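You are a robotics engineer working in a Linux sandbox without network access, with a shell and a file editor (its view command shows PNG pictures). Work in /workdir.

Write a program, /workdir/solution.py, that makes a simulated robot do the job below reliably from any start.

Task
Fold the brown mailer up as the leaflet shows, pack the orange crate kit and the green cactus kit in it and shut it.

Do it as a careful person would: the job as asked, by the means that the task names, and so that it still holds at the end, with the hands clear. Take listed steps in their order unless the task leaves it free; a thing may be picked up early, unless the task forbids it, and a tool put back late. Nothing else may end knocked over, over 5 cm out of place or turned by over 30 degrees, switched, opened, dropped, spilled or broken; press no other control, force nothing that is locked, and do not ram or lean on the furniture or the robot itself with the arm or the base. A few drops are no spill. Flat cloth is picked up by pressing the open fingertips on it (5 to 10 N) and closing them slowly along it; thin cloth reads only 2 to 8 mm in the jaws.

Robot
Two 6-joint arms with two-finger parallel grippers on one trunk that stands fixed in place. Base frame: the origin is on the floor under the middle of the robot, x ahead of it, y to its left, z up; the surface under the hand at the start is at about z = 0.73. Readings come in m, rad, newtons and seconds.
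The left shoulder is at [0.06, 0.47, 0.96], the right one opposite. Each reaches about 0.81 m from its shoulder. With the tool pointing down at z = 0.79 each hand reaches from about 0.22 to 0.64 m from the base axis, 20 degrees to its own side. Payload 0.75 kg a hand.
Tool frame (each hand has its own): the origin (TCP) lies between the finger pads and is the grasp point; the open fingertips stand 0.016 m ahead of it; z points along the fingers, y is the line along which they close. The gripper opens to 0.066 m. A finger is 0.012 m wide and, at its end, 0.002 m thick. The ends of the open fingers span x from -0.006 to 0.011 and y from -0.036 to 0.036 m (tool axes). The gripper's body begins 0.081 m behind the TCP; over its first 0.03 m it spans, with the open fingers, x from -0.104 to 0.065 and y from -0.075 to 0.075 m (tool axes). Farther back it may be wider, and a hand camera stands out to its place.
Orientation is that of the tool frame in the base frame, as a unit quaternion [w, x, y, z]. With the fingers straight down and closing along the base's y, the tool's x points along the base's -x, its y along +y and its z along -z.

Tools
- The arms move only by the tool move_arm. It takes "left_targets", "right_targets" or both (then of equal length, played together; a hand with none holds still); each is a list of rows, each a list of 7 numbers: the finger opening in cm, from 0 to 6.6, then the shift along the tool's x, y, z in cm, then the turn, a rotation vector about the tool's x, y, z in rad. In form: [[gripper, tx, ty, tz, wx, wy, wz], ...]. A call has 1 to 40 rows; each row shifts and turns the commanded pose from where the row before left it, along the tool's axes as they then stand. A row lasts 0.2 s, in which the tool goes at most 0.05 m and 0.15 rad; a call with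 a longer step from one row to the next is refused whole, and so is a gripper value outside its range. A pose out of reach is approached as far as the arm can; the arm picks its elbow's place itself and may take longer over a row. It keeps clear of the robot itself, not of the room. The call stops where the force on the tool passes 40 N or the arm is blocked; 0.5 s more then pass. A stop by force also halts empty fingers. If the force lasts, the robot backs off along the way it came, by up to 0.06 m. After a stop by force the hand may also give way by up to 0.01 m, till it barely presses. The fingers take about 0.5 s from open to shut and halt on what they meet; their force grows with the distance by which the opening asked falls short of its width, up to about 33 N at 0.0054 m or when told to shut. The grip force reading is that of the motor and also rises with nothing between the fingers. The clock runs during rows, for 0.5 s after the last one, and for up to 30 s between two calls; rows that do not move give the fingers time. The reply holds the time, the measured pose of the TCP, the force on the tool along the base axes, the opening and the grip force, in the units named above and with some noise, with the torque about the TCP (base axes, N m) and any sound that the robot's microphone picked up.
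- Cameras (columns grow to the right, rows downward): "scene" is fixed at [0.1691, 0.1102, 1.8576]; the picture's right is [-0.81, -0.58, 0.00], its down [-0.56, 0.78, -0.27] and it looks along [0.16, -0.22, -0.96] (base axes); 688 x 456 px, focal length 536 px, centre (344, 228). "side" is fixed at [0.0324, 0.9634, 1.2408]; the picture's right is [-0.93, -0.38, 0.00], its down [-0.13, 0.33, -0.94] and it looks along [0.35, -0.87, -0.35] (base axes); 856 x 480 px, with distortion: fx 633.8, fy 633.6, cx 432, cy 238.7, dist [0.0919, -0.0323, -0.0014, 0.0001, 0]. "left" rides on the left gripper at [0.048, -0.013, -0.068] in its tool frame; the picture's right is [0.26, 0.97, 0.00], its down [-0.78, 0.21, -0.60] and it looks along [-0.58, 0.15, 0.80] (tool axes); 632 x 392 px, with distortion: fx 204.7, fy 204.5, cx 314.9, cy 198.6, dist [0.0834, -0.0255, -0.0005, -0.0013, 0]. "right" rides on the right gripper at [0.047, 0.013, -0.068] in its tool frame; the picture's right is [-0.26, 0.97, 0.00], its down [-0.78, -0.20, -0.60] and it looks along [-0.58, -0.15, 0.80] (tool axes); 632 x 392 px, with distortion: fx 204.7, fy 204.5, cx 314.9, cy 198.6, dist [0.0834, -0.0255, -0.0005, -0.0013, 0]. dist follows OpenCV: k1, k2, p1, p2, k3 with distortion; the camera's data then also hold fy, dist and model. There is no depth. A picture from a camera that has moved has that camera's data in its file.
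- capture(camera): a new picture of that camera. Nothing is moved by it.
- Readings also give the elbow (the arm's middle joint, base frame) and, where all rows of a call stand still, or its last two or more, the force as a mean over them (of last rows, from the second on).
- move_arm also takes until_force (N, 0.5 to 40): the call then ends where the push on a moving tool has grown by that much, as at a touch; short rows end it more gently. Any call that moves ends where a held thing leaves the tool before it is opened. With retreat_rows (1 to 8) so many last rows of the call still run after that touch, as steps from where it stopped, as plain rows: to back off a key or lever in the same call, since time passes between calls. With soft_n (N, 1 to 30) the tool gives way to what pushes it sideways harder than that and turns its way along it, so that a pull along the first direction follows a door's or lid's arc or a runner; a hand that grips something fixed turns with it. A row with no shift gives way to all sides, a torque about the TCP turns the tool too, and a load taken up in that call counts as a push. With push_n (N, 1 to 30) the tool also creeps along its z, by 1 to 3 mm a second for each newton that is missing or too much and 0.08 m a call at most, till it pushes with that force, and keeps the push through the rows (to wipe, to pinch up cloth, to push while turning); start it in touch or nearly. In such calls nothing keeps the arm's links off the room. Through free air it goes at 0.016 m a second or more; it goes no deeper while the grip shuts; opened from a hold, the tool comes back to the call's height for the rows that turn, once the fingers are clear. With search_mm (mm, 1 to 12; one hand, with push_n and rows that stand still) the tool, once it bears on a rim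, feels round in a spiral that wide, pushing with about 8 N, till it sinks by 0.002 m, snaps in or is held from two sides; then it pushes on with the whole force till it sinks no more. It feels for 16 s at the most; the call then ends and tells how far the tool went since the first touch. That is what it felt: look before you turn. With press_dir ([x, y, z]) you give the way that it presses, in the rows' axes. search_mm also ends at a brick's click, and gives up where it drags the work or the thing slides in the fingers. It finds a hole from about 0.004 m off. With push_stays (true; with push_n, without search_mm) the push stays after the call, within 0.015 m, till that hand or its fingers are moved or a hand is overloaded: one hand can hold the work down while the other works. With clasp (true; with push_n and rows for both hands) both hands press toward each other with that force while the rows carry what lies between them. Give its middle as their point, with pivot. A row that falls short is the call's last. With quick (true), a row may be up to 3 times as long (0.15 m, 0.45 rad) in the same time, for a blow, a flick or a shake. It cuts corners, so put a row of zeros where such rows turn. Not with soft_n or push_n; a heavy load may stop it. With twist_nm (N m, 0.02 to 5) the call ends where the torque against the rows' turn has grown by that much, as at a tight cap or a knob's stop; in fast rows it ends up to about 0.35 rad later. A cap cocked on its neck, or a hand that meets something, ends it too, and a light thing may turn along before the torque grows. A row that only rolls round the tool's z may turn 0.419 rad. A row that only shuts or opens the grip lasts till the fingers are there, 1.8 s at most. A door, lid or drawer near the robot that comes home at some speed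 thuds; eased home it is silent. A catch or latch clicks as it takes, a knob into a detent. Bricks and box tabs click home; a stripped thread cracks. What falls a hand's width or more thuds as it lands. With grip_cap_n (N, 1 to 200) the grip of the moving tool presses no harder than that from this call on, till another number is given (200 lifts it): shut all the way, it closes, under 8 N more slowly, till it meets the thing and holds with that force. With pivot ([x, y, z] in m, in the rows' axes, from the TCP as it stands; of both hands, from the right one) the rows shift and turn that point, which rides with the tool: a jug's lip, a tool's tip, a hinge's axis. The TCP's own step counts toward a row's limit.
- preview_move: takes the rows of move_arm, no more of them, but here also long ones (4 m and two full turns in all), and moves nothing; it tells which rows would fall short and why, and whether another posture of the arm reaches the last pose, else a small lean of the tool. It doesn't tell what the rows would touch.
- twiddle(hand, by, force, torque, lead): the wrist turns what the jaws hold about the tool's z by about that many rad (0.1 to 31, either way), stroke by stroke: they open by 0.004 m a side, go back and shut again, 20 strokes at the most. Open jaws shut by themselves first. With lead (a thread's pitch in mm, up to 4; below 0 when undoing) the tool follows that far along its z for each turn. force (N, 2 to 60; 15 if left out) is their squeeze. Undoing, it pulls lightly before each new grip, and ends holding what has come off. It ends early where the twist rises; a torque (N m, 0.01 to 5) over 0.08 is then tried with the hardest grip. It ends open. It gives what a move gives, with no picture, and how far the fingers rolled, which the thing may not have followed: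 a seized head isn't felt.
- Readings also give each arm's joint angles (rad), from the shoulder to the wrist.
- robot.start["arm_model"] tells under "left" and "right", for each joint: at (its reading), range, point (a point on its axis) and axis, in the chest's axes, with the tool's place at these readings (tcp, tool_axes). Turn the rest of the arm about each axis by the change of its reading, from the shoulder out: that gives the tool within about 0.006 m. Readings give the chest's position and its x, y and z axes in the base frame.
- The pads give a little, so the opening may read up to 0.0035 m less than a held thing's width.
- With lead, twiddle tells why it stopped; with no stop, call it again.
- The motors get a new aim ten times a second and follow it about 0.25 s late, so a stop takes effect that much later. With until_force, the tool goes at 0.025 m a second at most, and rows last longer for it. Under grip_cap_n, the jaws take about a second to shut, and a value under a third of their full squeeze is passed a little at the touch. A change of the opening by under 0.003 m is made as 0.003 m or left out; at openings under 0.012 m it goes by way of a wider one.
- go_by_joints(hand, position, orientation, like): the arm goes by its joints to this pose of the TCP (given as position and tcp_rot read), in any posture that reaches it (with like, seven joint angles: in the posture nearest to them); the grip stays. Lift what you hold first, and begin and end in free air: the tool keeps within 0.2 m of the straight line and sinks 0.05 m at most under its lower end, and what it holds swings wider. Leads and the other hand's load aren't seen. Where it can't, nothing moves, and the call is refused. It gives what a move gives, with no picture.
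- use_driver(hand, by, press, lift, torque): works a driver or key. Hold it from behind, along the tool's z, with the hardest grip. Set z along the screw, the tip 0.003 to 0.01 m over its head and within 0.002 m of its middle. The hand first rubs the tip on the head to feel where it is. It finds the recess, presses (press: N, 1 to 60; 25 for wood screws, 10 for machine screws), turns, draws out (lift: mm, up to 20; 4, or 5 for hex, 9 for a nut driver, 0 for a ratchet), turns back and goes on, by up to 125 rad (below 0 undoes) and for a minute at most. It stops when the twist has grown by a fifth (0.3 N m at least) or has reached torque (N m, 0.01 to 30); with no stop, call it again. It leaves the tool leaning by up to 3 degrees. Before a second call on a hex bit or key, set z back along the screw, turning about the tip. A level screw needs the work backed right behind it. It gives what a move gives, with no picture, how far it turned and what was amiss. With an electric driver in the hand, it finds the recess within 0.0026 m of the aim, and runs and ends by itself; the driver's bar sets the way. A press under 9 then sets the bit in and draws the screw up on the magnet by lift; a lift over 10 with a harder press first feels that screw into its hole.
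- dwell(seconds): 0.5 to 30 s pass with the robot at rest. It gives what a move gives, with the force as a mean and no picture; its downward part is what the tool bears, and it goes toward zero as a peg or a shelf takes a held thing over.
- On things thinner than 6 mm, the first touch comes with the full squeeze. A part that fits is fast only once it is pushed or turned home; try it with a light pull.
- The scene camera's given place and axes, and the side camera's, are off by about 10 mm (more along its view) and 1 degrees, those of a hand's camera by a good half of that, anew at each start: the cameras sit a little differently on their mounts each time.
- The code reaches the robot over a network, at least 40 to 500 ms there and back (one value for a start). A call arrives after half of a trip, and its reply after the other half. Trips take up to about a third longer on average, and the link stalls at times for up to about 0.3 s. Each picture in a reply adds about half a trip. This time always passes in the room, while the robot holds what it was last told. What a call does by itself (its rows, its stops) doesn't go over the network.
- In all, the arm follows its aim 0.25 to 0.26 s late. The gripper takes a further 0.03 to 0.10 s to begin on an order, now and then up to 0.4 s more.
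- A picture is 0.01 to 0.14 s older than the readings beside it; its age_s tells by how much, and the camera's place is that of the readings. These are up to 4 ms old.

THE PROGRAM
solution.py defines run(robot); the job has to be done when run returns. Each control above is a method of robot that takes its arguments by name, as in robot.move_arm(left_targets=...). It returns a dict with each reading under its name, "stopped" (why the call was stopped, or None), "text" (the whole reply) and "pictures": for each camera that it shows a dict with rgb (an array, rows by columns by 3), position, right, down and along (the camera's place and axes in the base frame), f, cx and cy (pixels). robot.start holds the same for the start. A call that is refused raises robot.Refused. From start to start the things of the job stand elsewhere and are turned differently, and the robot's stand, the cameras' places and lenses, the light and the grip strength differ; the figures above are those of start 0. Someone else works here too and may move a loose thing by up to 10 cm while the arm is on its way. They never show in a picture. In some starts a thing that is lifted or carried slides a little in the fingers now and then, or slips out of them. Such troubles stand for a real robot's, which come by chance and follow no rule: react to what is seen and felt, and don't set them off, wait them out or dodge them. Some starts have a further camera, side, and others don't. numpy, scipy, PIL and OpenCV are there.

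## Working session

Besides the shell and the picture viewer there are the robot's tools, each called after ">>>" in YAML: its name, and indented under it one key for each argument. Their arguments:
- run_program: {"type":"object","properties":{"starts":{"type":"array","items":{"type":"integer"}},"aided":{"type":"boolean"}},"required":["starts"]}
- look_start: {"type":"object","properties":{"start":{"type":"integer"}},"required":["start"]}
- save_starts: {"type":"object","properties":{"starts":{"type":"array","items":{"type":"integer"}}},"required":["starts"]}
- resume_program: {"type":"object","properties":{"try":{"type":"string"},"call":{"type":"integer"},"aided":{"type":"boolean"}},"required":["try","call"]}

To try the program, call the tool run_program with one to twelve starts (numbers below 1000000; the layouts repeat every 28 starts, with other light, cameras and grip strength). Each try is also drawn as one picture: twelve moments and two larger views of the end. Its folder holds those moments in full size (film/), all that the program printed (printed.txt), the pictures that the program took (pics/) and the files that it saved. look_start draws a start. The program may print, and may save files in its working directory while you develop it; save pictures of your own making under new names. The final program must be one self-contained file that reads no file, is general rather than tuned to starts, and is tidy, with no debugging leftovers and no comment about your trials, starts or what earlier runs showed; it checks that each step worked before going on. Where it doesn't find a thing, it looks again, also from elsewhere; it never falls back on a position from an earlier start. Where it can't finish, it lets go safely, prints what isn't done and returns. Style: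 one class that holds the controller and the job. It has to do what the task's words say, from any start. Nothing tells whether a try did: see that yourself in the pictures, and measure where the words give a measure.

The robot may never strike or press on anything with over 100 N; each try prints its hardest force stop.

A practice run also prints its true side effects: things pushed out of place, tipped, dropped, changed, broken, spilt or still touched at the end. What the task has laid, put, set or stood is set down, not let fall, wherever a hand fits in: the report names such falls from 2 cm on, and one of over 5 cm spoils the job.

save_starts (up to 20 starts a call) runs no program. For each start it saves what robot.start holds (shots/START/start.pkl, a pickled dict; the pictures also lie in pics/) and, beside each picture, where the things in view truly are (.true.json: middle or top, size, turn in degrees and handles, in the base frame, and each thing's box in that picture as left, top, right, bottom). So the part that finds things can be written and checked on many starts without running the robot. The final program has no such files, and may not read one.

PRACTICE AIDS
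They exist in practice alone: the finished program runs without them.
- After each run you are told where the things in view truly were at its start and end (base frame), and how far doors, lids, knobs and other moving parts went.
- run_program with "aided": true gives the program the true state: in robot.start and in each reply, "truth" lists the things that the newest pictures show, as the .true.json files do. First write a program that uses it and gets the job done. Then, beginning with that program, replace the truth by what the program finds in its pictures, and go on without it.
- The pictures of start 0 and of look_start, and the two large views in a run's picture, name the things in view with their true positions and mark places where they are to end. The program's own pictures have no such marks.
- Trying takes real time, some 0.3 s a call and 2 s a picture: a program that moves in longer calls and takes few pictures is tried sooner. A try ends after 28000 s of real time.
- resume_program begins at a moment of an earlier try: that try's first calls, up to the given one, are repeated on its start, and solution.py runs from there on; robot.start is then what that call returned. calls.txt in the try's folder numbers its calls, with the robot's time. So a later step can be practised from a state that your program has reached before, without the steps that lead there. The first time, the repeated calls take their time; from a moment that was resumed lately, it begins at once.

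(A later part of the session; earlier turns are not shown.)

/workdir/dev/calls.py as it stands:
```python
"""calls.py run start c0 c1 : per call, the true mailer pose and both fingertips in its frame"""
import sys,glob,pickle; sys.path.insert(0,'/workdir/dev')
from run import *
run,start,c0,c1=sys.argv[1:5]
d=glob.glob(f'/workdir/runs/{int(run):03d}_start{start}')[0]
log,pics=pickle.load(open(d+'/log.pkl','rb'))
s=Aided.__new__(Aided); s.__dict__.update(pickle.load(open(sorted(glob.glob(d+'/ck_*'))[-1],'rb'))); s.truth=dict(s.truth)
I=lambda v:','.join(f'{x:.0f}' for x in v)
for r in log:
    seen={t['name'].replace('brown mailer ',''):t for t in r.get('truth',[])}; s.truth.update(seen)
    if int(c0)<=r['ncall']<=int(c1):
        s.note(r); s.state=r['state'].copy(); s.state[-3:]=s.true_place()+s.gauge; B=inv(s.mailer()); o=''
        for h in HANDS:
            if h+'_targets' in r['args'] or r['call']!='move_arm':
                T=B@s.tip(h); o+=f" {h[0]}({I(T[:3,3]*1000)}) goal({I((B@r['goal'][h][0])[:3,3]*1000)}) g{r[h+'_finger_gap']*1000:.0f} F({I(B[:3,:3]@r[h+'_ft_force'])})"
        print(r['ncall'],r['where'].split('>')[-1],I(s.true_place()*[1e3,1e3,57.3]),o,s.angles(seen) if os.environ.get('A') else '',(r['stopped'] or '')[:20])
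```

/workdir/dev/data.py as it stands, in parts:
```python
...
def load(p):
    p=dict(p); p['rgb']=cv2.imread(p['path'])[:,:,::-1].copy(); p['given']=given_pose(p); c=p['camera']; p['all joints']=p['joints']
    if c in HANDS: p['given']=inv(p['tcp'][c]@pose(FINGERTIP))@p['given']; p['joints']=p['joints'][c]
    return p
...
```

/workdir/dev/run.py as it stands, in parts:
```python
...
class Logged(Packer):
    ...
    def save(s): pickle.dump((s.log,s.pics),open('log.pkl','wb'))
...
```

```bash
cd /workdir; cat dev/LG; dev/LG 112 201 'zzzz' | tail -50 | cut -c1-260; ls runs/112_start201 runs/112_start201/film
```

```text
#!/bin/bash
# LG run start [grep -v pattern] : compact log
f=$(ls -d /workdir/runs/$(printf %03d $((10#$1)))_start$2)/log.txt
sed -E 's/fold_side>//; s/ [0-9]+s / /; s/:[0-9]+ \|/ |/' $f | sed -E "s/ ($3)=-?[0-9]+//g" | cut -c1-${W:-150}
546 look69 fold_side:1915 q0.33 F~91 B~88 | 367,-5,-89 lo=90 lt=81 li=99 lfe=90 lbe=90 ro=90 rt=81 ri=98 rw=-5 rfe=90 rbe=90
== 13 pack the orange kit (call 547, 886s, real cpu 163s)
   locate_kit orange [345. 289.] err [-0.7  0.2] tilt 0
   find_kit orange [346. 289.] err [0.4 0.2] tilt 0
557 look72 pack:1483 q0.32  | 367,-5,-89 F=89 lo=90 lt=81 li=99 lfe=90 lbe=90 ro=90 rt=81 ri=98 rw=-5 rbe=90
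   held 0.48 [-0.8  2.4]
567 look73 pack:1493 q0.33  | 369,-7,-89 lo=90 lt=81 li=99 lfe=90 lbe=90 ro=90 rt=81 ri=98 rw=-5 rfe=90 rbe=90
   scene 0.53 [21.6  3.2]
== 14 pack the green kit (call 569, 920s, real cpu 167s)
   locate_kit green [348. 406.] err [-0.3 -1.3] tilt 0
   find_kit green [350. 408.] err [1.1 0.7] tilt 0
587 look76 pack:1483 q0.32  | 369,-7,-89 lo=90 lt=81 li=99 lfe=90 lbe=90 ro=90 rt=81 ri=98 rw=-5 rbe=90
   held 0.51 [-0.8  0.8]
597 look77 pack:1493 q0.33  | 370,-6,-90 lo=90 lt=81 li=99 lfe=90 lbe=90 ro=90 rt=81 ri=98 rw=-5 rfe=90 rbe=90
   scene 0.51 [-30.4   4.8]
== 15 fold the left wing (call 599, 962s, real cpu 174s)
603 look78 fold_wing>hold_rim:1927 q0.32  | 370,-6,-90 F=89 B=89 L=-6 lt=81 ro=90 rt=81 ri=98 rw=-5 rfe=90 rbe=90
   hoped 0.323 unchanged 0.323 False
609 look79 fold_wing>crease:1216 q0.33  | 370,-5,-90 F=89 B=89 L=-6 lt=81 ro=90 rt=81 ri=98 rw=-5 rfe=90 rbe=90
   hoped 0.310 unchanged 0.247 True
618 look80 fold_wing:1949 q0.31  | 372,-4,-91 F=89 B=89 L=-6 lt=81 lw=40 lbe=90 ro=90 rt=81 ri=98 rw=-5 rfe=90 rbe=90
   hoped 0.308 unchanged 0.298 True
625 look81 fold_wing:1958 q0.31 lw~81 | 374,-5,-92 F=90 B=89 L=-7 lo=90 lt=81 lw=92 ro=90 rt=81 ri=98 rw=-5 rfe=90 rbe=90
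625   mishap: its check failed le-1,-0,-3 g40.4 re-4,2,1 g43.6 CLICK | 374,-5,-92 F=90 B=89 L=-7 lo=90 lt=81 lw=92 ro=90 rt=81 ri=98 rw=-5 rfe=90 rbe=
   hoped 0.298 unchanged 0.305 False
629 look82 fold_wing:1949 q0.31  | 374,-4,-92 F=90 B=89 L=-7 lt=81 lw=92 lbe=90 ro=90 rt=81 ri=98 rw=-5 rfe=90 rbe=90
   hoped 0.295 unchanged 0.291 False
636 look83 fold_wing:1958 q0.30 lw~84 | 376,-5,-93 F=90 B=89 L=-6 lo=90 lt=81 lw=96 ro=90 rt=81 ri=98 rw=-5 rfe=90 rbe=90
636   mishap: its check failed le0,0,-1 g40.4 re-4,2,1 g43.6 CLICK | 376,-5,-93 F=90 B=89 L=-6 lo=90 lt=81 lw=96 ro=90 rt=81 ri=98 rw=-5 rfe=90 rbe=90
   hoped 0.294 unchanged 0.294 False
640 look84 fold_wing:1949 q0.30  | 376,-5,-93 F=90 B=89 L=-6 lt=81 lw=96 lbe=90 ro=90 rt=81 ri=98 rw=-4 rfe=90 rbe=90
   hoped 0.299 unchanged 0.301 False
647 look85 fold_wing:1958 q0.31  | 377,-5,-93 F=90 B=89 L=-7 lo=90 lt=81 lw=99 ro=90 rt=81 ri=98 rw=-4 rfe=90 rbe=90
== 16 bend the tuck flap (call 648, 1052s, real cpu 191s)
654 look86 bend_tuck>hold_rim:1927 q0.28  | 377,-5,-93 F=90 L=-7 lo=90 lt=81 li=98 lw=99 lfe=90 lbe=90 ro=90 rt=82 rw=-4 rfe=90
   hoped 0.276 unchanged 0.277 False
660 look87 bend_tuck>crease:1216 q0.28  | 378,-5,-93 F=90 B=89 L=-7 lo=90 lt=81 li=98 lw=99 lfe=90 lbe=90 rt=82 rw=-4
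   hoped 0.298 unchanged 0.269 True
669 look88 bend_tuck:1966 q0.30  | 379,-6,-93 F=90 B=89 L=-6 T=51 lo=90 lt=81 li=98 lw=99 lfe=90 lbe=90 rt=82 rw=-4
== 17 fold the right wing (call 670, 1091s, real cpu 197s)
   hoped 0.276 unchanged 0.273 False
675 look89 fold_wing>crease:1216 q0.28  | 379,-6,-93 F=90 B=89 L=-6 T=51 lo=90 lt=81 li=98 lw=99 lfe=90 lbe=90 rt=82 rw=-4
   hoped 0.267 unchanged 0.223 True
684 look90 fold_wing:1949 q0.27  | 379,-7,-93 F=90 B=90 L=-7 lo=90 lt=81 li=98 lw=99 lfe=90 lbe=90 rt=82 rw=36 rbe=90
   hoped 0.268 unchanged 0.256 True
691 look91 fold_wing:1958 q0.27  | 380,-7,-93 F=90 B=90 L=-7 T=50 lo=90 lt=81 li=98 lw=99 lfe=90 lbe=90 rt=82 rw=92
== 18 shut the lid (call 692, 1131s, real cpu 203s)
   hoped 0.301 unchanged 0.266 True
705 look92 shut_lid:2015 q0.30 L~90 T~85 | 373,-10,-94 lo=90 lt=81 li=98 lw=99 lfe=90 lbe=90 ro=90 rt=82 ri=98 rw=92 rfe=90 rbe=90
== END (call 706, 1158s, real cpu 205s)
runs/112_start201:
calls.txt
ck_00_1.2.pkl
ck_01_29.6.pkl
ck_01_7.6.pkl
ck_02_34.7.pkl
ck_02_49.5.pkl
ck_02_61.2.pkl
ck_02_63.1.pkl
ck_03_126.5.pkl
ck_04_185.7.pkl
ck_04_208.6.pkl
ck_05_213.7.pkl
ck_05_229.5.pkl
ck_06_284.2.pkl
ck_06_292.9.pkl
ck_07_331.7.pkl
ck_08_364.8.pkl
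ck_08_381.4.pkl
ck_08_396.6.pkl
ck_09_415.2.pkl
ck_09_475.8.pkl
ck_09_477.3.pkl
ck_09_478.6.pkl
ck_09_480.1.pkl
ck_09_492.2.pkl
ck_09_493.8.pkl
ck_09_495.1.pkl
ck_09_496.7.pkl
ck_10_514.4.pkl
ck_10_552.4.pkl
ck_10_553.9.pkl
ck_10_555.3.pkl
ck_10_556.6.pkl
ck_10_568.6.pkl
ck_10_570.1.pkl
ck_10_571.5.pkl
ck_10_572.8.pkl
ck_11_590.6.pkl
ck_11_633.7.pkl
ck_11_663.1.pkl
ck_11_694.2.pkl
ck_11_706.8.pkl
ck_11_723.8.pkl
ck_11_725.3.pkl
ck_11_728.9.pkl
ck_11_730.7.pkl
ck_11_734.4.pkl
ck_11_736.5.pkl
ck_11_739.8.pkl
ck_11_743.0.pkl
ck_11_745.2.pkl
ck_11_748.3.pkl
ck_11_768.4.pkl
ck_12_779.8.pkl
ck_12_798.8.pkl
ck_12_828.2.pkl
ck_12_841.2.pkl
ck_12_842.8.pkl
ck_12_845.9.pkl
ck_12_847.6.pkl
ck_12_850.8.pkl
ck_12_853.4.pkl
ck_12_856.7.pkl
ck_12_874.3.pkl
ck_13_885.7.pkl
ck_14_920.1.pkl
ck_15_1006.4.pkl
ck_15_1027.0.pkl
ck_15_961.7.pkl
ck_16_1051.5.pkl
ck_17_1091.3.pkl
ck_18_1130.9.pkl
ck_18_1157.8.pkl
film
film.png
log.pkl
log.txt
p000_scene.png
p001_scene.png
p002_left.png
p003_right.png
p004_left.png
p005_right.png
p006_left.png
p007_right.png
p008_left.png
p009_right.png
p010_left.png
p011_right.png
p012_left.png
p013_right.png
p014_scene.png
p015_scene.png
p016_scene.png
p017_left.png
p018_scene.png
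p019_left.png
p020_right.png
p021_scene.png
p022_scene.png
p023_scene.png
p024_left.png
p025_scene.png
p026_left.png
p027_scene.png
p028_left.png
p029_scene.png
p030_scene.png
p031_left.png
p032_right.png
p033_scene.png
p034_left.png
p035_right.png
p036_scene.png
p037_left.png
p038_right.png
p039_scene.png
p040_left.png
p041_right.png
p042_scene.png
p043_left.png
p044_right.png
p045_scene.png
p046_left.png
p047_right.png
p048_scene.png
p049_left.png
p050_right.png
p051_scene.png
p052_left.png
p053_right.png
p054_scene.png
p055_left.png
p056_right.png
p057_left.png
p058_right.png
p059_left.png
p060_right.png
p061_left.png
p062_right.png
p063_left.png
p064_right.png
p065_left.png
p066_right.png
p067_scene.png
p068_left.png
p069_right.png
p070_scene.png
p071_left.png
p072_right.png
p073_scene.png
p074_left.png
p075_right.png
p076_scene.png
p077_left.png
p078_right.png
p079_scene.png
p080_left.png
p081_right.png
p082_scene.png
p083_left.png
p084_right.png
p085_scene.png
p086_left.png
p087_right.png
p088_scene.png
p089_left.png
p090_right.png
p091_scene.png
p092_left.png
p093_right.png
p094_scene.png
p095_left.png
p096_right.png
p097_scene.png
p098_left.png
p099_right.png
p100_scene.png
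p101_left.png
p102_right.png
p103_scene.png
p104_left.png
p105_right.png
p106_scene.png
p107_left.png
p108_right.png
p109_scene.png
p110_left.png
p111_right.png
p112_scene.png
p113_left.png
p114_right.png
p115_scene.png
p116_left.png
p117_right.png
p118_scene.png
p119_left.png
p120_right.png
p121_scene.png
p122_left.png
p123_right.png
p124_scene.png
p125_left.png
p126_right.png
p127_scene.png
p128_left.png
p129_right.png
p130_scene.png
p131_left.png
p132_right.png
p133_scene.png
p134_left.png
p135_right.png
p136_scene.png
p137_left.png
p138_right.png
p139_scene.png
p140_left.png
p141_right.png
p142_scene.png
p143_left.png
p144_right.png
p145_scene.png
p146_left.png
p147_right.png
p148_scene.png
p149_left.png
p150_right.png
p151_scene.png
p152_left.png
p153_right.png
p154_scene.png
p155_left.png
p156_right.png
p157_scene.png
p158_left.png
p159_right.png
p160_scene.png
p161_left.png
p162_right.png
p163_scene.png
p164_left.png
p165_right.png
p166_scene.png
p167_left.png
p168_right.png
p169_scene.png
p170_left.png
p171_right.png
p172_scene.png
p173_left.png
p174_right.png
p175_scene.png
p176_left.png
p177_right.png
p178_scene.png
p179_left.png
p180_right.png
p181_scene.png
p182_left.png
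p183_right.png
p184_scene.png
p185_left.png
p186_right.png
p187_scene.png
p188_left.png
p189_right.png
p190_scene.png
p191_left.png
p192_right.png
p193_scene.png
p194_left.png
p195_right.png
p196_scene.png
p197_left.png
p198_right.png
p199_scene.png
p200_left.png
p201_right.png
p202_scene.png
p203_left.png
p204_right.png
p205_scene.png
p206_left.png
p207_right.png
p208_scene.png
p209_left.png
p210_right.png
p211_scene.png
p212_left.png
p213_scene.png
p214_left.png
p215_right.png
p216_scene.png
p217_left.png
p218_right.png
p219_scene.png
p220_scene.png
p221_left.png
p222_right.png
p223_scene.png
p224_left.png
p225_right.png
p226_scene.png
p227_left.png
p228_scene.png
p229_left.png
p230_right.png
p231_scene.png
p232_left.png
p233_right.png
p234_scene.png
p235_scene.png
p236_left.png
p237_right.png
p238_scene.png
p239_left.png
p240_right.png
p241_scene.png
p242_left.png
p243_right.png
p244_scene.png
p245_left.png
p246_right.png
p247_scene.png
p248_left.png
p249_right.png
p250_scene.png
p251_left.png
p252_right.png
p253_scene.png
p254_left.png
p255_right.png
p256_scene.png
p257_left.png
p258_right.png
p259_scene.png
p260_left.png
p261_right.png
p262_scene.png
p263_left.png
p264_right.png
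p265_scene.png
p266_left.png
p267_right.png
p268_scene.png
p269_left.png
p270_right.png
p271_scene.png
p272_left.png
p273_right.png
p274_scene.png
p275_left.png
p276_right.png
p277_scene.png
p278_left.png
p279_right.png
pics
printed.txt
solution.py

runs/112_start201/film:
00_0s.png
01_140s.png
02_428s.png
03_596s.png
04_755s.png
05_868s.png
06_920s.png
07_958s.png
08_1013s.png
09_1060s.png
10_1127s.png
11_1158s.png
```

```bash
cd /workdir; cat src/d_edges.py; cat src/n_seeing.py | head -60
```

```text
# Following the mailer as it is folded: the edges of its panels are matched with those in the pictures.
# A shape is the mailer's x, y and yaw, then each panel's angle on its crease (rad), in this order.
NAMES = list(PANELS)
LABELS = np.argmax([painted([panel[3]]) for panel in PANELS.values()] + [np.full(GRID.shape[:2], 0.4)], 0)
PARENTS = np.array([NAMES.index(parent or "floor") for parent, *_ in PANELS.values()])
BEYOND = sum(np.linalg.matrix_power(np.triu(np.eye(len(NAMES))[PARENTS].T, 1), n) for n in (1, 2, 3))   # what hangs on each
DIRECTIONS, EDGE_STEP = 16, 0.005
# How far a crease can turn either way, by the last word of its panel's name.
RANGE = {"front": (0, 130), "back": (0, 110), "lid": (-35, 96), "tuck": (-10, 120), "outer": (0, 96), "top": (0, 95),
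         "inner": (0, 110), "ear": (-60, 120), "wing": (-25, 120)}
LIMITS = np.array([RANGE[name.split()[-1]] for name in NAMES[1:]])


def make_edges():
    """Points on both rims of every panel's free edges: the panel, the point, the edge's direction, the way out."""
    rows = []
    for number, (name, (parent, point, axis, _)) in enumerate(PANELS.items()):
        outline = corners(name, 0)
        for a, b in zip(outline, np.roll(outline, -1, 0)):
            if parent and norm(np.cross([a, b] - mm(*point, 0), np.r_[axis, 0])) < 0.001:
                continue
            along, count = unit(b - a), int(norm(b - a) / EDGE_STEP + 0.5)
            out = np.cross(along, [0, 0, 1])
            out *= np.sign(out @ (a - outline.mean(0)))
            for share in (np.arange(count) + 0.5) / max(count, 1):
                rows += [(number, a + share * (b - a) + [0, 0, z], along, out) for z in (0, CARD)]
    return [np.array(column) for column in zip(*rows)]


OWNER, EDGE, ALONG, OUTWARD = make_edges()


def shape_frames(shapes):
    """For each shape, the frames of all panels."""
    frames = np.tile(np.eye(4), (len(shapes), len(NAMES), 1, 1))
    frames[:, 0, :3, :3] = Rotation.from_rotvec(np.outer(shapes[:, 2], [0, 0, 1])).as_matrix()
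    frames[:, 0, :2, 3], frames[:, 0, 2, 3] = shapes[:, :2], TABLE
    for number, (parent, point, axis, _) in list(enumerate(PANELS.values()))[1:]:
        swing = frames[:, number]
        swing[:, :3, :3] = Rotation.from_rotvec(np.outer(shapes[:, 2 + number], np.r_[axis, 0])).as_matrix()
        swing[:, :3, 3] = mm(*point, 1.5) - swing[:, :3, :3] @ mm(*point, 1.5)
        frames[:, number] = frames[:, NAMES.index(parent)] @ swing
    return frames


def placed(frames, chosen, points):
    """The chosen ones of the edges' points, where each shape's frames put them."""
    mine = frames[:, OWNER[chosen]]
    return np.einsum("knij,nj->kni", mine[..., :3, :3], points[chosen]) + mine[..., :3, 3]


def in_sight(frames, chosen):
    """Which edge points no panel hides; the frames are given in the camera's."""
    back = inv(frames)
    eyes = back[..., :3, 3]
    sight = eyes[:, OWNER[chosen]] - EDGE[chosen]
    points = placed(frames, chosen, EDGE)
    clear = (sight[..., 2] * (EDGE[chosen, 2] - CARD / 2) > 0) | (np.sum(sight * OUTWARD[chosen], -1) > 0)
    for number in range(len(NAMES)):
        here = points @ back[:, number, :3, :3].transpose(0, 2, 1) + eyes[:, number, None]
        depth, height = here[..., 2] - CARD / 2, eyes[:, number, None, 2] - CARD / 2
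        crossing = here + (eyes[:, number, None] - here) * (depth / (depth - height + 1e-9))[..., None]
        column, row = np.moveaxis(np.clip((crossing - GRID[0, 0])[..., :2] / CELL + 0.5, 0, np.subtract(LABELS.shape[::-1], 1)), -1, 0)
        clear &= (depth * height > 0) | (LABELS[row.astype(int), column.astype(int)] != number) | (OWNER[chosen] == number)
    return clear & (points[..., 2] > 0.02)


def edge_maps(seen):
    """For each direction, how clearly an edge with that normal runs through each pixel."""
    span = np.dstack(np.meshgrid(*2 * [np.arange(-5.0, 6)]))
    normals = [ray(180 * k / DIRECTIONS) for k in range(DIRECTIONS)]
    power = 0
    for channel, width, least in ((1, 0.65, 0.014), (0, 1.3, 0.004)):
        slopes, image = [], seen[..., channel].copy()
        for normal in normals:
            across, along = span @ normal, span @ [-normal[1], normal[0]]
            kernel = across * np.exp(-(across / width) ** 2 / 2 - (along / 2.6) ** 2 / 2)
            slopes.append(cv2.filter2D(image, -1, kernel / np.sum(kernel * across)) ** 2)
        grain = np.median(np.max(slopes, 0)[::4, ::4][seen[::4, ::4, 2] > 0].tolist() + [0])
        clutter = [blur(slopes[k - DIRECTIONS // 2], 3) for k in range(DIRECTIONS)]
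        power = power + np.array(slopes) / np.float32(least ** 2 + 6 * grain + 3 * np.array(clutter))
    maps, best = [], power.max(0)
    for plane, normal in zip(power, normals):
        beside = [cv2.warpAffine(plane, np.c_[np.eye(2), step * normal], plane.shape[::-1]) for step in (-1, 1)]
        maps.append((plane >= np.maximum(*beside)) * (plane > 0.7 * best) * plane / (plane + 1))
    return np.array(maps, np.float32)


def with_edges(view):
    """A view with its edges, sharp and softened, and with how far its camera may be off."""
    width, slack = (2.2, mm(1.2, 1.2, 1.2, 4, 4, 4)) if view["camera"] in HANDS else (1.0, mm(0.8, 0.8, 0.8, 0.1, 0.1, 0.1))
    sharp = edge_maps(features(view["rgb"])) * view["free"]
    soft = [np.minimum(blur(plane, width) * 2.5 * width, 1) for plane in sharp]
    soft = np.array([(plane - 0.7 * blur(plane, 6) - 0.1) * view["free"] for plane in soft])
    return dict(view, sharp=sharp, soft=soft, width=width, slack=slack)


def look_up(maps, at, normal=None):
    """Values at pixels; of a stack of edge maps, from the one for this normal."""
    column, row = (np.clip(at[..., i] + 0.5, 0, maps.shape[-1 - i] - 1).astype(int) for i in (0, 1))
    if normal is None:
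        return maps[row, column]
    direction = np.round(np.arctan2(normal[..., 1], normal[..., 0]) / np.pi * DIRECTIONS).astype(int)
    return maps[direction % DIRECTIONS, row, column]


def project(view, frames, chosen):
    """Pixels of edge points, the edges' normals there, and how much each point is worth."""
    frames = view["back"] @ frames
    at = pixels(view, placed(frames, chosen, EDGE))
    step = pixels(view, placed(frames, chosen, EDGE + EDGE_STEP * ALONG)) - at
    length = norm(step, axis=-1) + 1e-6
    return at, step[..., ::-1] * [1, -1] / length[..., None], np.minimum(length / 6, 1)


def shown(view, shape):
    """The edge points that should show in a view."""
    frames, every = shape_frames(shape[None]), np.arange(len(EDGE))
    return every[in_sight(view["back"] @ frames, every)[0]]


def surprise(deviation):
    return 2 * np.log1p(np.square(deviation) / 2)


def search_place(views, shape, trust, shift, swing):
    """The shape at its best place within a shift and a swing; `trust` weighs the panels' edges."""
    coarse = 1 + (shift > 0.02) + (shift > 0.06)
    span = np.linspace(-1, 1, 2 * int(shift / 0.002 / coarse) + 1)
    shifts = np.dstack(np.meshgrid(span, span, 0)).reshape(-1, 3)
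    every = [shown(view, shape)[::2 * coarse - 1] for view in views]
    maps = [view["soft"] if coarse == 1 else np.array([blur(plane, 0.7 * coarse * view["width"]) * coarse ** 2
                                                       for plane in view["soft"]]) for view in views]
    best = (-np.inf, shape)
    for share in np.linspace(-1, 1, 2 * int(swing / 0.015 / coarse) + 1):
        turned = shape + np.eye(len(shape))[2] * share * swing
        frames, score = shape_frames(turned[None]), -surprise(3 * np.hypot(norm(shifts, axis=1), share))
        for view, chosen, soft in zip(views, every, maps):
            _, normal, worth = project(view, frames, chosen)
            points = placed(view["back"] @ frames, chosen, EDGE) + shift * shifts[:, None] @ view["back"][:3, :3].T
            score = score + look_up(soft, pixels(view, points), normal) @ (worth[0] * trust[OWNER[chosen]])
        if score.max() > best[0]:
            best = score.max(), turned + np.r_[shift * shifts[score.argmax(), :2], np.zeros(len(shape) - 2)]
    return best[1]


def search_angle(views, shape, number, angles, cost, trust):
    """The shape with one crease at the best of these angles; `trust` weighs the panels' edges."""
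    shapes = np.tile(shape, (len(angles), 1))
    shapes[:, 2 + number] = angles
    frames, chosen = shape_frames(shapes), np.flatnonzero(trust[OWNER] > 0)
    score = -cost - 1e3 * (placed(frames, chosen, EDGE)[..., 2].min(1) < TABLE - 0.004)
    for view in views:
        at, normal, worth = project(view, frames, chosen)
        worth = worth * in_sight(view["back"] @ frames, chosen) * trust[OWNER[chosen]]
        score = score + np.sum(look_up(view["soft"], at, normal) * worth, 1)
    return shapes[score.argmax()]


def refine(views, shape, expected, spread, widths):
    """Draws a shape onto the edges nearest to its own; each camera may give a little too."""
    count, reach = len(shape), np.arange(-7.0, 8)
    slack = np.concatenate([view["slack"] for view in views])
    nudges = np.zeros(len(slack))
    every = [shown(view, shape) for view in views]
    for width in widths:
        frames = shape_frames(shape + np.vstack([np.zeros(count), 1e-5 * np.eye(count)]))
        offset = np.r_[expected - shape, -nudges]
        prior = 1 / (np.r_[spread, slack] ** 2 + offset ** 2 / 4)
        information, pull = np.diag(prior), prior * offset
        for i, (view, chosen) in enumerate(zip(views, every)):
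            own_part = slice(6 * i, 6 * i + 6)
            backs = [nudge(nudges[own_part] + step) @ view["back"] for step in np.vstack([np.zeros(6), 1e-5 * np.eye(6)])]
            at, normal, worth = project(dict(view, back=backs[0]), frames, chosen)
            moved = pixels(view, placed(np.array(backs)[1:, None] @ frames[0], chosen, EDGE))
            slopes = np.sum((np.vstack([at[1:], moved]) - at[0]) * normal[0], -1).T / 1e-5
            jacobian = np.zeros((len(chosen), len(pull)))
            jacobian[:, :count], jacobian[:, count:][:, own_part] = slopes[:, :count], slopes[:, count:]
            found = look_up(view["sharp"], at[0] + reach[:, None, None] * normal[0], normal[0]).T
            found = found * np.exp(-(reach / (width * view["width"])) ** 2 / 2)
            total = found.sum(1) + 1e-6
            weight = 0.4 * worth[0] * total / (total + 0.4) * look_up(view["free"], at[0])
            information += jacobian.T @ (jacobian * weight[:, None])
            pull += jacobian.T @ (weight * (found @ reach) / total)
        step = np.linalg.solve(information, pull)
        shape, nudges = shape + step[:count], nudges + step[count:]
    return shape


def likeness_of(views, shape):
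    """How much better than by chance a shape's edges show in the views."""
    frames, size, found = shape_frames(shape[None]), 20, 0
    for view in views:
        chosen = shown(view, shape)
        at, normal, worth = project(view, frames, chosen)
        size += np.sum(worth * look_up(view["free"], at))
        found += np.sum(worth * look_up(view["soft"], at, normal))
    return found / size


def fit_shape(views, shape, expected, slack):
    """From about the right place, finds the creases one by one from the floor outward, then fits all together."""
    spread, shape = np.r_[0.02, 0.02, 0.2, rad(slack[1:])], np.r_[shape[:3], expected[3:]]
    for again in (False, True):
        for number in np.flatnonzero(slack > 1):
            angles = np.arange(*LIMITS[number - 1], 1.5)
            off = (angles - np.degrees(expected[2 + number])) / slack[number]
            near = (np.abs(off) < np.abs(off).min() + 5) | (slack[number] > 4)
            trust = BEYOND[number] * np.where(again | (slack < 4), 1, 0.2) + np.eye(len(NAMES))[number]
            shape = search_angle(views, shape, number, rad(angles[near]), surprise(off[near]), trust)
        if not again:
            shape = search_place(views, shape, np.ones(len(NAMES)), 0.0081, rad(4))
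        shape = refine(views, shape, expected, spread, (1.2, 1, 0.8, 0.6) if again else (1.4, 1.2))
    return shape
class Seeing:
    def capture(self, camera):
        """A picture, with what is needed to place its camera."""
        picture = dict(self.robot.capture(camera=camera)["pictures"][camera], camera=camera)
        picture["given"] = given_pose(picture)
        if camera in HANDS:
            picture["joints"] = self.joints[camera]
            picture["given"] = inv(self.read_tcp(camera) @ pose(FINGERTIP)) @ picture["given"]
        return picture

    def camera_pose(self, picture, state=None):
        state = self.state if state is None else state
        camera = picture["camera"]
        if camera in HANDS:
            return self.tip(camera, picture["joints"], state) @ nudge(state[PART[camera]][12:]) @ picture["given"]
        return picture["given"] @ nudge(state[PART[camera]])

    def mailer(self, state=None):
        x, y, yaw = (self.state if state is None else state)[PART["mailer"]]
        return pose([x, y, TABLE], rot([0, 0, yaw]))

    def derivative(self, function, *parts):
        base = function(self.state)
        jacobian = np.zeros((len(base), len(self.state)))
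        for part in parts:
            for i in range(PART[part].start, PART[part].stop):
                jacobian[:, i] = (function(self.state + 1e-5 * np.eye(len(self.state))[i]) - base) / 1e-5
        return jacobian

    def correct(self, jacobian, miss, noise):
        """A Kalman step."""
        gain = self.spread @ jacobian.T @ inv(jacobian @ self.spread @ jacobian.T + noise)
        self.state = self.state + gain @ miss
        self.spread = self.spread - gain @ jacobian @ self.spread
        self.spread = (self.spread + self.spread.T) / 2

    def doubt(self, shift, degrees):
        """The mailer may have moved by about so much."""
        part = PART["mailer"]
        self.spread[part, part] += np.diag([shift, shift, rad(degrees)]) ** 2
        self.unsure = np.maximum(self.unsure, [shift, rad(degrees)])

    def find_blank(self, picture, anywhere):
        """Searches a picture for the flat blank, all over the table or near where it should be: its x, y and yaw."""
        x, y, yaw = self.state[PART["mailer"]]
        if anywhere:
            yaws, centre, reach = rad(np.arange(-180, 180, 3)), (0.4, -0.05), 0.4
        else:
            yaws, centre, reach = yaw + rad(np.arange(-9, 10, 1.5)), (x, y), 0.07
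        return search_blank(picture, self.camera_pose(picture), yaws, centre, reach)[1:]

    def measure_flat(self, picture, guess=None):
        """Learns from a picture of the flat blank. Returns how well it matched."""
        def blank(state):
            return inv(self.camera_pose(picture, state)) @ self.mailer(state)

        def deviation(state):
            change = inv(expected) @ blank(state)
            return np.r_[change[:3, 3], rotvec(change[:3, :3])]
```

```bash
cd /workdir; python3 - <<'E'
from PIL import Image
r='runs/112_start201/'
ims=[Image.open(r+n) for n in ('p277_scene.png','p278_left.png','p279_right.png','film/11_1158s.png')]
print([i.size for i in ims])
W=Image.new('RGB',(1400,900))
W.paste(ims[0].crop((200,60,550,330)).resize((700,540),Image.LANCZOS),(0,0))
W.paste(ims[3].resize((700,int(700*ims[3].size[1]/ims[3].size[0]))),(700,0))
W.paste(ims[1],(0,508));W.paste(ims[2],(700,508))
W.save('tmp/a.png')
E
python3 dev/calls.py 112 201 690 706 | cut -c1-260; tail -20 runs/112_start201/calls.txt | cut -c1-200
```

```text
[(688, 456), (632, 392), (632, 392), (640, 400)]
692  380,-7,-93  l(-88,-16,65) goal(-89,-19,67) g46 F(-2,-2,18) r(187,-12,159) goal(188,-10,160) g40 F(-4,7,-2)  
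693 tuck_in:1991 380,-7,-93  r(17,64,228) goal(20,69,228) g62 F(10,-10,-3)  
694 tuck_in:1992 380,-7,-93  r(20,45,150) goal(20,50,161) g40 F(-11,12,-3)  
695 tuck_in:1996 378,-8,-94  r(22,15,140) goal(19,10,142) g40 F(-8,9,-1)  
696 tuck_in:1996 378,-8,-94  r(21,-7,114) goal(20,-16,109) g40 F(-1,3,9)  
697 tuck_in:1996 380,-8,-93  r(19,-19,81) goal(20,-27,76) g39 F(10,-7,9)  
698 tuck_in:1999 379,-8,-94  r(20,-27,84) goal(21,-42,77) g66 F(5,-0,5)  
699 leave_rim:1935 378,-8,-94  l(-136,-24,108) goal(-135,-25,107) g46 F(5,8,-4)  
700 shut_lid:2011 375,-8,-94  r(20,-32,66) goal(20,-40,64) g66 F(5,-1,9)  
701 lift:1126 372,-8,-95  r(22,-34,145) goal(21,-36,144) g66 F(1,-0,-6)  
702 stand_by:1109 373,-10,-94  l(-196,-10,160) goal(-195,-9,160) g40 F(-0,0,-5) r(185,1,159) goal(185,3,160) g40 F(-5,5,-2)  
706  373,-10,-94  l(-195,-9,161) goal(-195,-9,160) g40 F(-0,1,-4) r(185,1,159) goal(185,3,160) g40 F(-5,4,-3)  
687 1123.5 s move_arm
688 1126.7 s move_arm
689 1126.9 s capture
690 1127.5 s capture
691 1128.1 s capture
692 1130.9 s dwell
693 1134.2 s move_arm
694 1136.5 s move_arm
695 1138.9 s move_arm
696 1141.0 s move_arm
697 1142.5 s move_arm
698 1143.9 s move_arm
699 1146.0 s move_arm
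700 1147.8 s move_arm
701 1149.5 s move_arm
702 1153.4 s move_arm
703 1153.6 s capture
704 1154.3 s capture
705 1155.0 s capture
706 1157.8 s dwell
```

View /workdir/tmp/a.png

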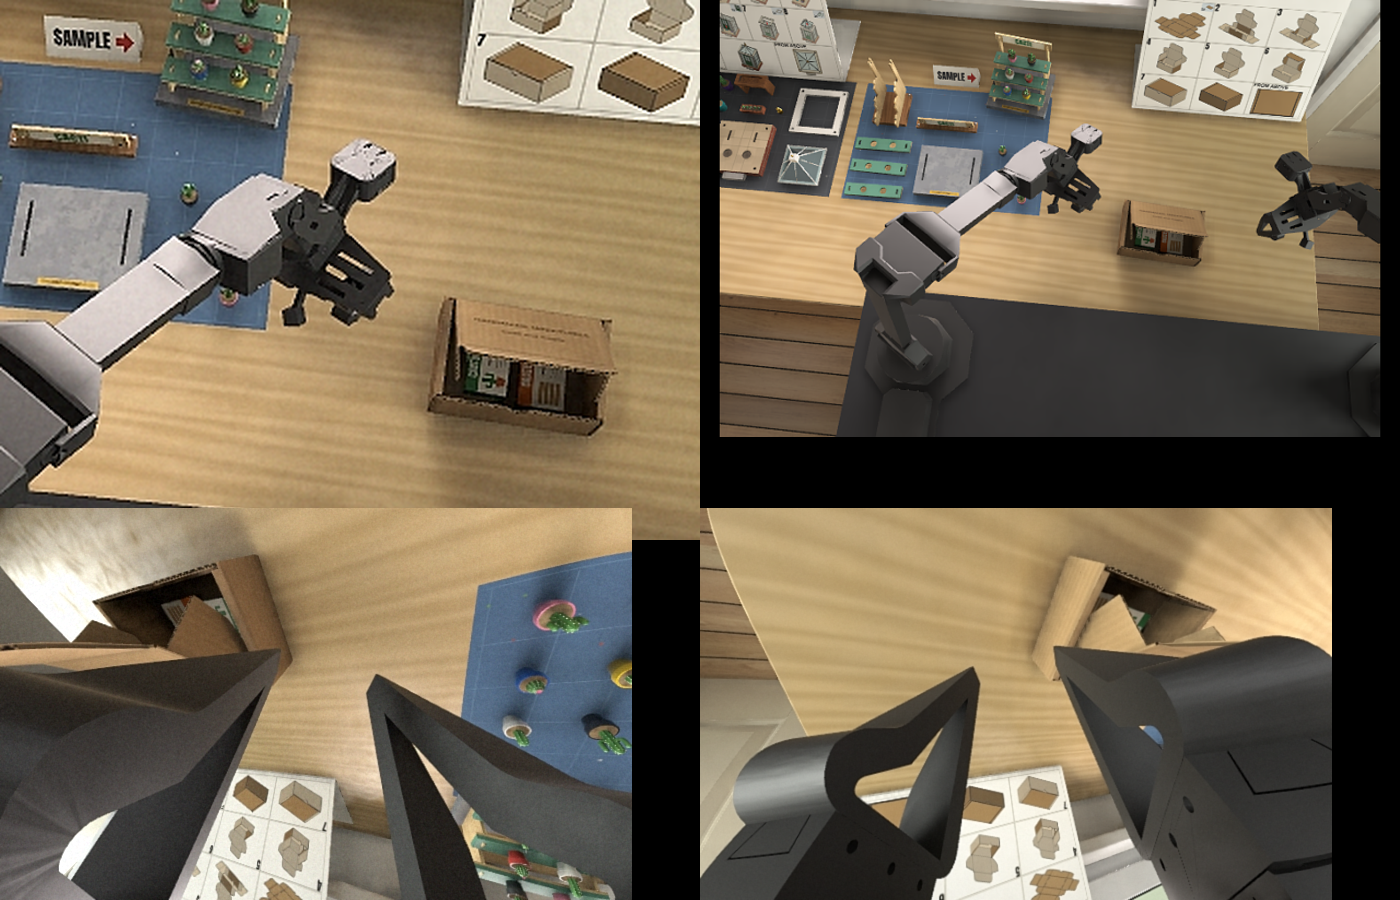

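```bash
cd /workdir; python3 - <<'E'
import pickle,sys
import numpy as np
for s in (201,205,197,207,210,221):
    rep,pics=pickle.load(open(f'runs/112_start{s}/log.pkl','rb'))
    r=rep[-1]
    t=r.get('truth') if isinstance(r,dict) else r
    print(s,type(r), (list(r.keys()) if isinstance(r,dict) else len(r)))
    break
E
sed -n 1,200p dev/driver.py 2>/dev/null | head -120; ls dev
```

```text
201 <class 'dict'> ['stopped', 'text', 'clock', 'left_position', 'left_tcp_rot', 'left_ft_force', 'left_mean force', 'left_moment', 'left_finger_gap', 'left_grasp_force', 'left_joint angles', 'left_elbow', 'right_position', 'right_tcp_rot', 'right_ft_force', 'right_mean force', 'right_moment', 'right_finger_gap', 'right_grasp_force', 'right_joint angles', 'right_elbow', 'chest position', 'chest axes', 'truth', 'call', 'args', 'ncall', 'where', 'aim', 'goal', 'state']
D
DF
DR
DRY
K
L
LG
__pycache__
build.py
cal.py
calls.py
cmd.py
core.py
data.py
dbg.py
dry.py
ed.py
exp1.py
exp10.py
exp11.py
exp12.py
exp13.py
exp14.py
exp15.py
exp16.py
exp17.py
exp18.py
exp19.py
exp2.py
exp20.py
exp21.py
exp22.py
exp23.py
exp24.py
exp25.py
exp26.py
exp27.py
exp28.py
exp29.py
exp3.py
exp30.py
exp31.py
exp32.py
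exp33.py
exp34.py
exp35.py
exp36.py
exp37.py
exp38.py
exp4.py
exp5.py
exp6.py
exp7.py
exp8.py
exp9.py
farkits.py
flat.py
geo.py
kin.py
kitlik.py
latch.py
lib.py
lim.py
looks.py
mock.py
moved.py
pics.py
run.py
show.py
tile.py
tips.py
trail.py
trail2.py
trail3.py
trk.py
```

```bash
cd /workdir; python3 - <<'E'
from PIL import Image
r='runs/112_start201/'
ims=[Image.open(r+n) for n in ('p277_scene.png','p278_left.png','p279_right.png')]
W=Image.new('RGB',(1500,900))
W.paste(ims[0].crop((400,190,530,290)).resize((650,500),Image.LANCZOS),(0,0))
W.paste(ims[1].crop((0,30,320,190)).resize((800,400),Image.LANCZOS),(0,500))
W.paste(ims[2].crop((312,30,632,190)).resize((800,400),Image.LANCZOS),(700,0))
W.save('tmp/a.png')
E
for s in 205 197 207 210 221; do echo $s; dev/LG 112 $s zzzz | sed -n '/== 18/,$p' | cut -c1-200; done
```

```text
205
== 18 shut the lid (call 704, 1022s, real cpu 196s)
   hoped 0.346 unchanged 0.274 True
717 look89 shut_lid:2015 q0.35 L~87 T~89 | 372,-11,-91 lo=90 lt=82 li=98 lw=91 lfe=90 lbe=90 ro=90 rt=75 ri=104 rw=92 rfe=90 rbe=90
== END (call 718, 1047s, real cpu 198s)
197
== 18 shut the lid (call 712, 1113s, real cpu 216s)
   hoped 0.356 unchanged 0.279 True
725 look93 shut_lid:2015 q0.36 L~88 T~90 | 373,-21,-92 lo=90 lt=82 li=98 lw=95 lfe=90 ro=90 rt=79 ri=101 rw=95 rfe=90 rbe=90
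== END (call 726, 1139s, real cpu 219s)
207
== 18 shut the lid (call 728, 1112s, real cpu 234s)
   hoped 0.290 unchanged 0.191 True
741 look94 shut_lid:2015 q0.29 L~83 T~94 | 375,-23,-91 lo=90 lt=81 li=99 lw=91 lfe=90 lbe=90 ro=90 rt=80 ri=100 rw=90 rfe=90 rbe=90
741   mishap: its check failed le1,0,-1 g41.2 re1,-3,-2 g40.0 CLICK | 375,-23,-91 lo=90 lt=81 li=99 lw=91 lfe=90 lbe=90 ro=90 rt=80 ri=100 rw=90 rfe=9
745 look95 shut_lid>hold_rim:1927 q0.30  | 375,-23,-91 F=90 B=90 L=83 T=96 lo=90 lt=81 li=99 lw=91 lfe=90 lbe=90 rt=80 rw=90
   hoped 0.302 unchanged 0.304 False
759 look96 shut_lid:2015 q0.31 L~84 T~91 | 389,-40,-85 lo=90 lt=81 li=98 lw=91 lfe=90 lbe=90 ro=90 rt=79 ri=100 rw=90 rfe=90 rbe=90
759   mishap: its check failed le2,-2,1 g39.2 re-3,-1,0 g39.8 CLICK | 389,-40,-85 lo=90 lt=81 li=98 lw=91 lfe=90 lbe=90 ro=90 rt=79 ri=100 rw=90 rfe=9
763 look97 shut_lid>hold_rim:1927 q0.28 lw~99 | 389,-40,-85 F=90 B=89 L=84 T=94 lo=90 lt=81 li=98 lw=91 lfe=90 lbe=90 rt=79 rw=90
   hoped 0.323 unchanged 0.324 False
777 look98 shut_lid:2015 q0.33 L~87 T~87 lw~99 | 406,-42,-76 lo=90 lt=81 li=98 lw=91 lfe=90 lbe=90 ro=90 rt=79 ri=100 rw=90 rfe=90 rbe=90
== END (call 778, 1204s, real cpu 246s)
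210
== 18 shut the lid (call 709, 1041s, real cpu 200s)
   STOPPED shut_lid>tuck_in:1996 stopped in row 3 (right hand): the held thing left the tool; the commanded pose is now the
   hoped 0.341 unchanged 0.279 True
723 look88 shut_lid:2015 q0.34 L~85 T~92 | 377,-24,-90 lo=90 lt=81 li=98 lw=98 lfe=90 ro=90 rt=79 ri=100 rw=92 rfe=90
== END (call 724, 1068s, real cpu 203s)
221
== 18 shut the lid (call 931, 1361s, real cpu 240s)
   hoped 0.316 unchanged 0.228 True
944 look100 shut_lid:2015 q0.32 L~90 T~88 | 368,-15,-86 lo=90 lt=82 li=97 lw=92 lfe=90 ro=90 rt=75 ri=104 rw=90 rfe=90 rbe=90
== END (call 945, 1386s, real cpu 243s)
```

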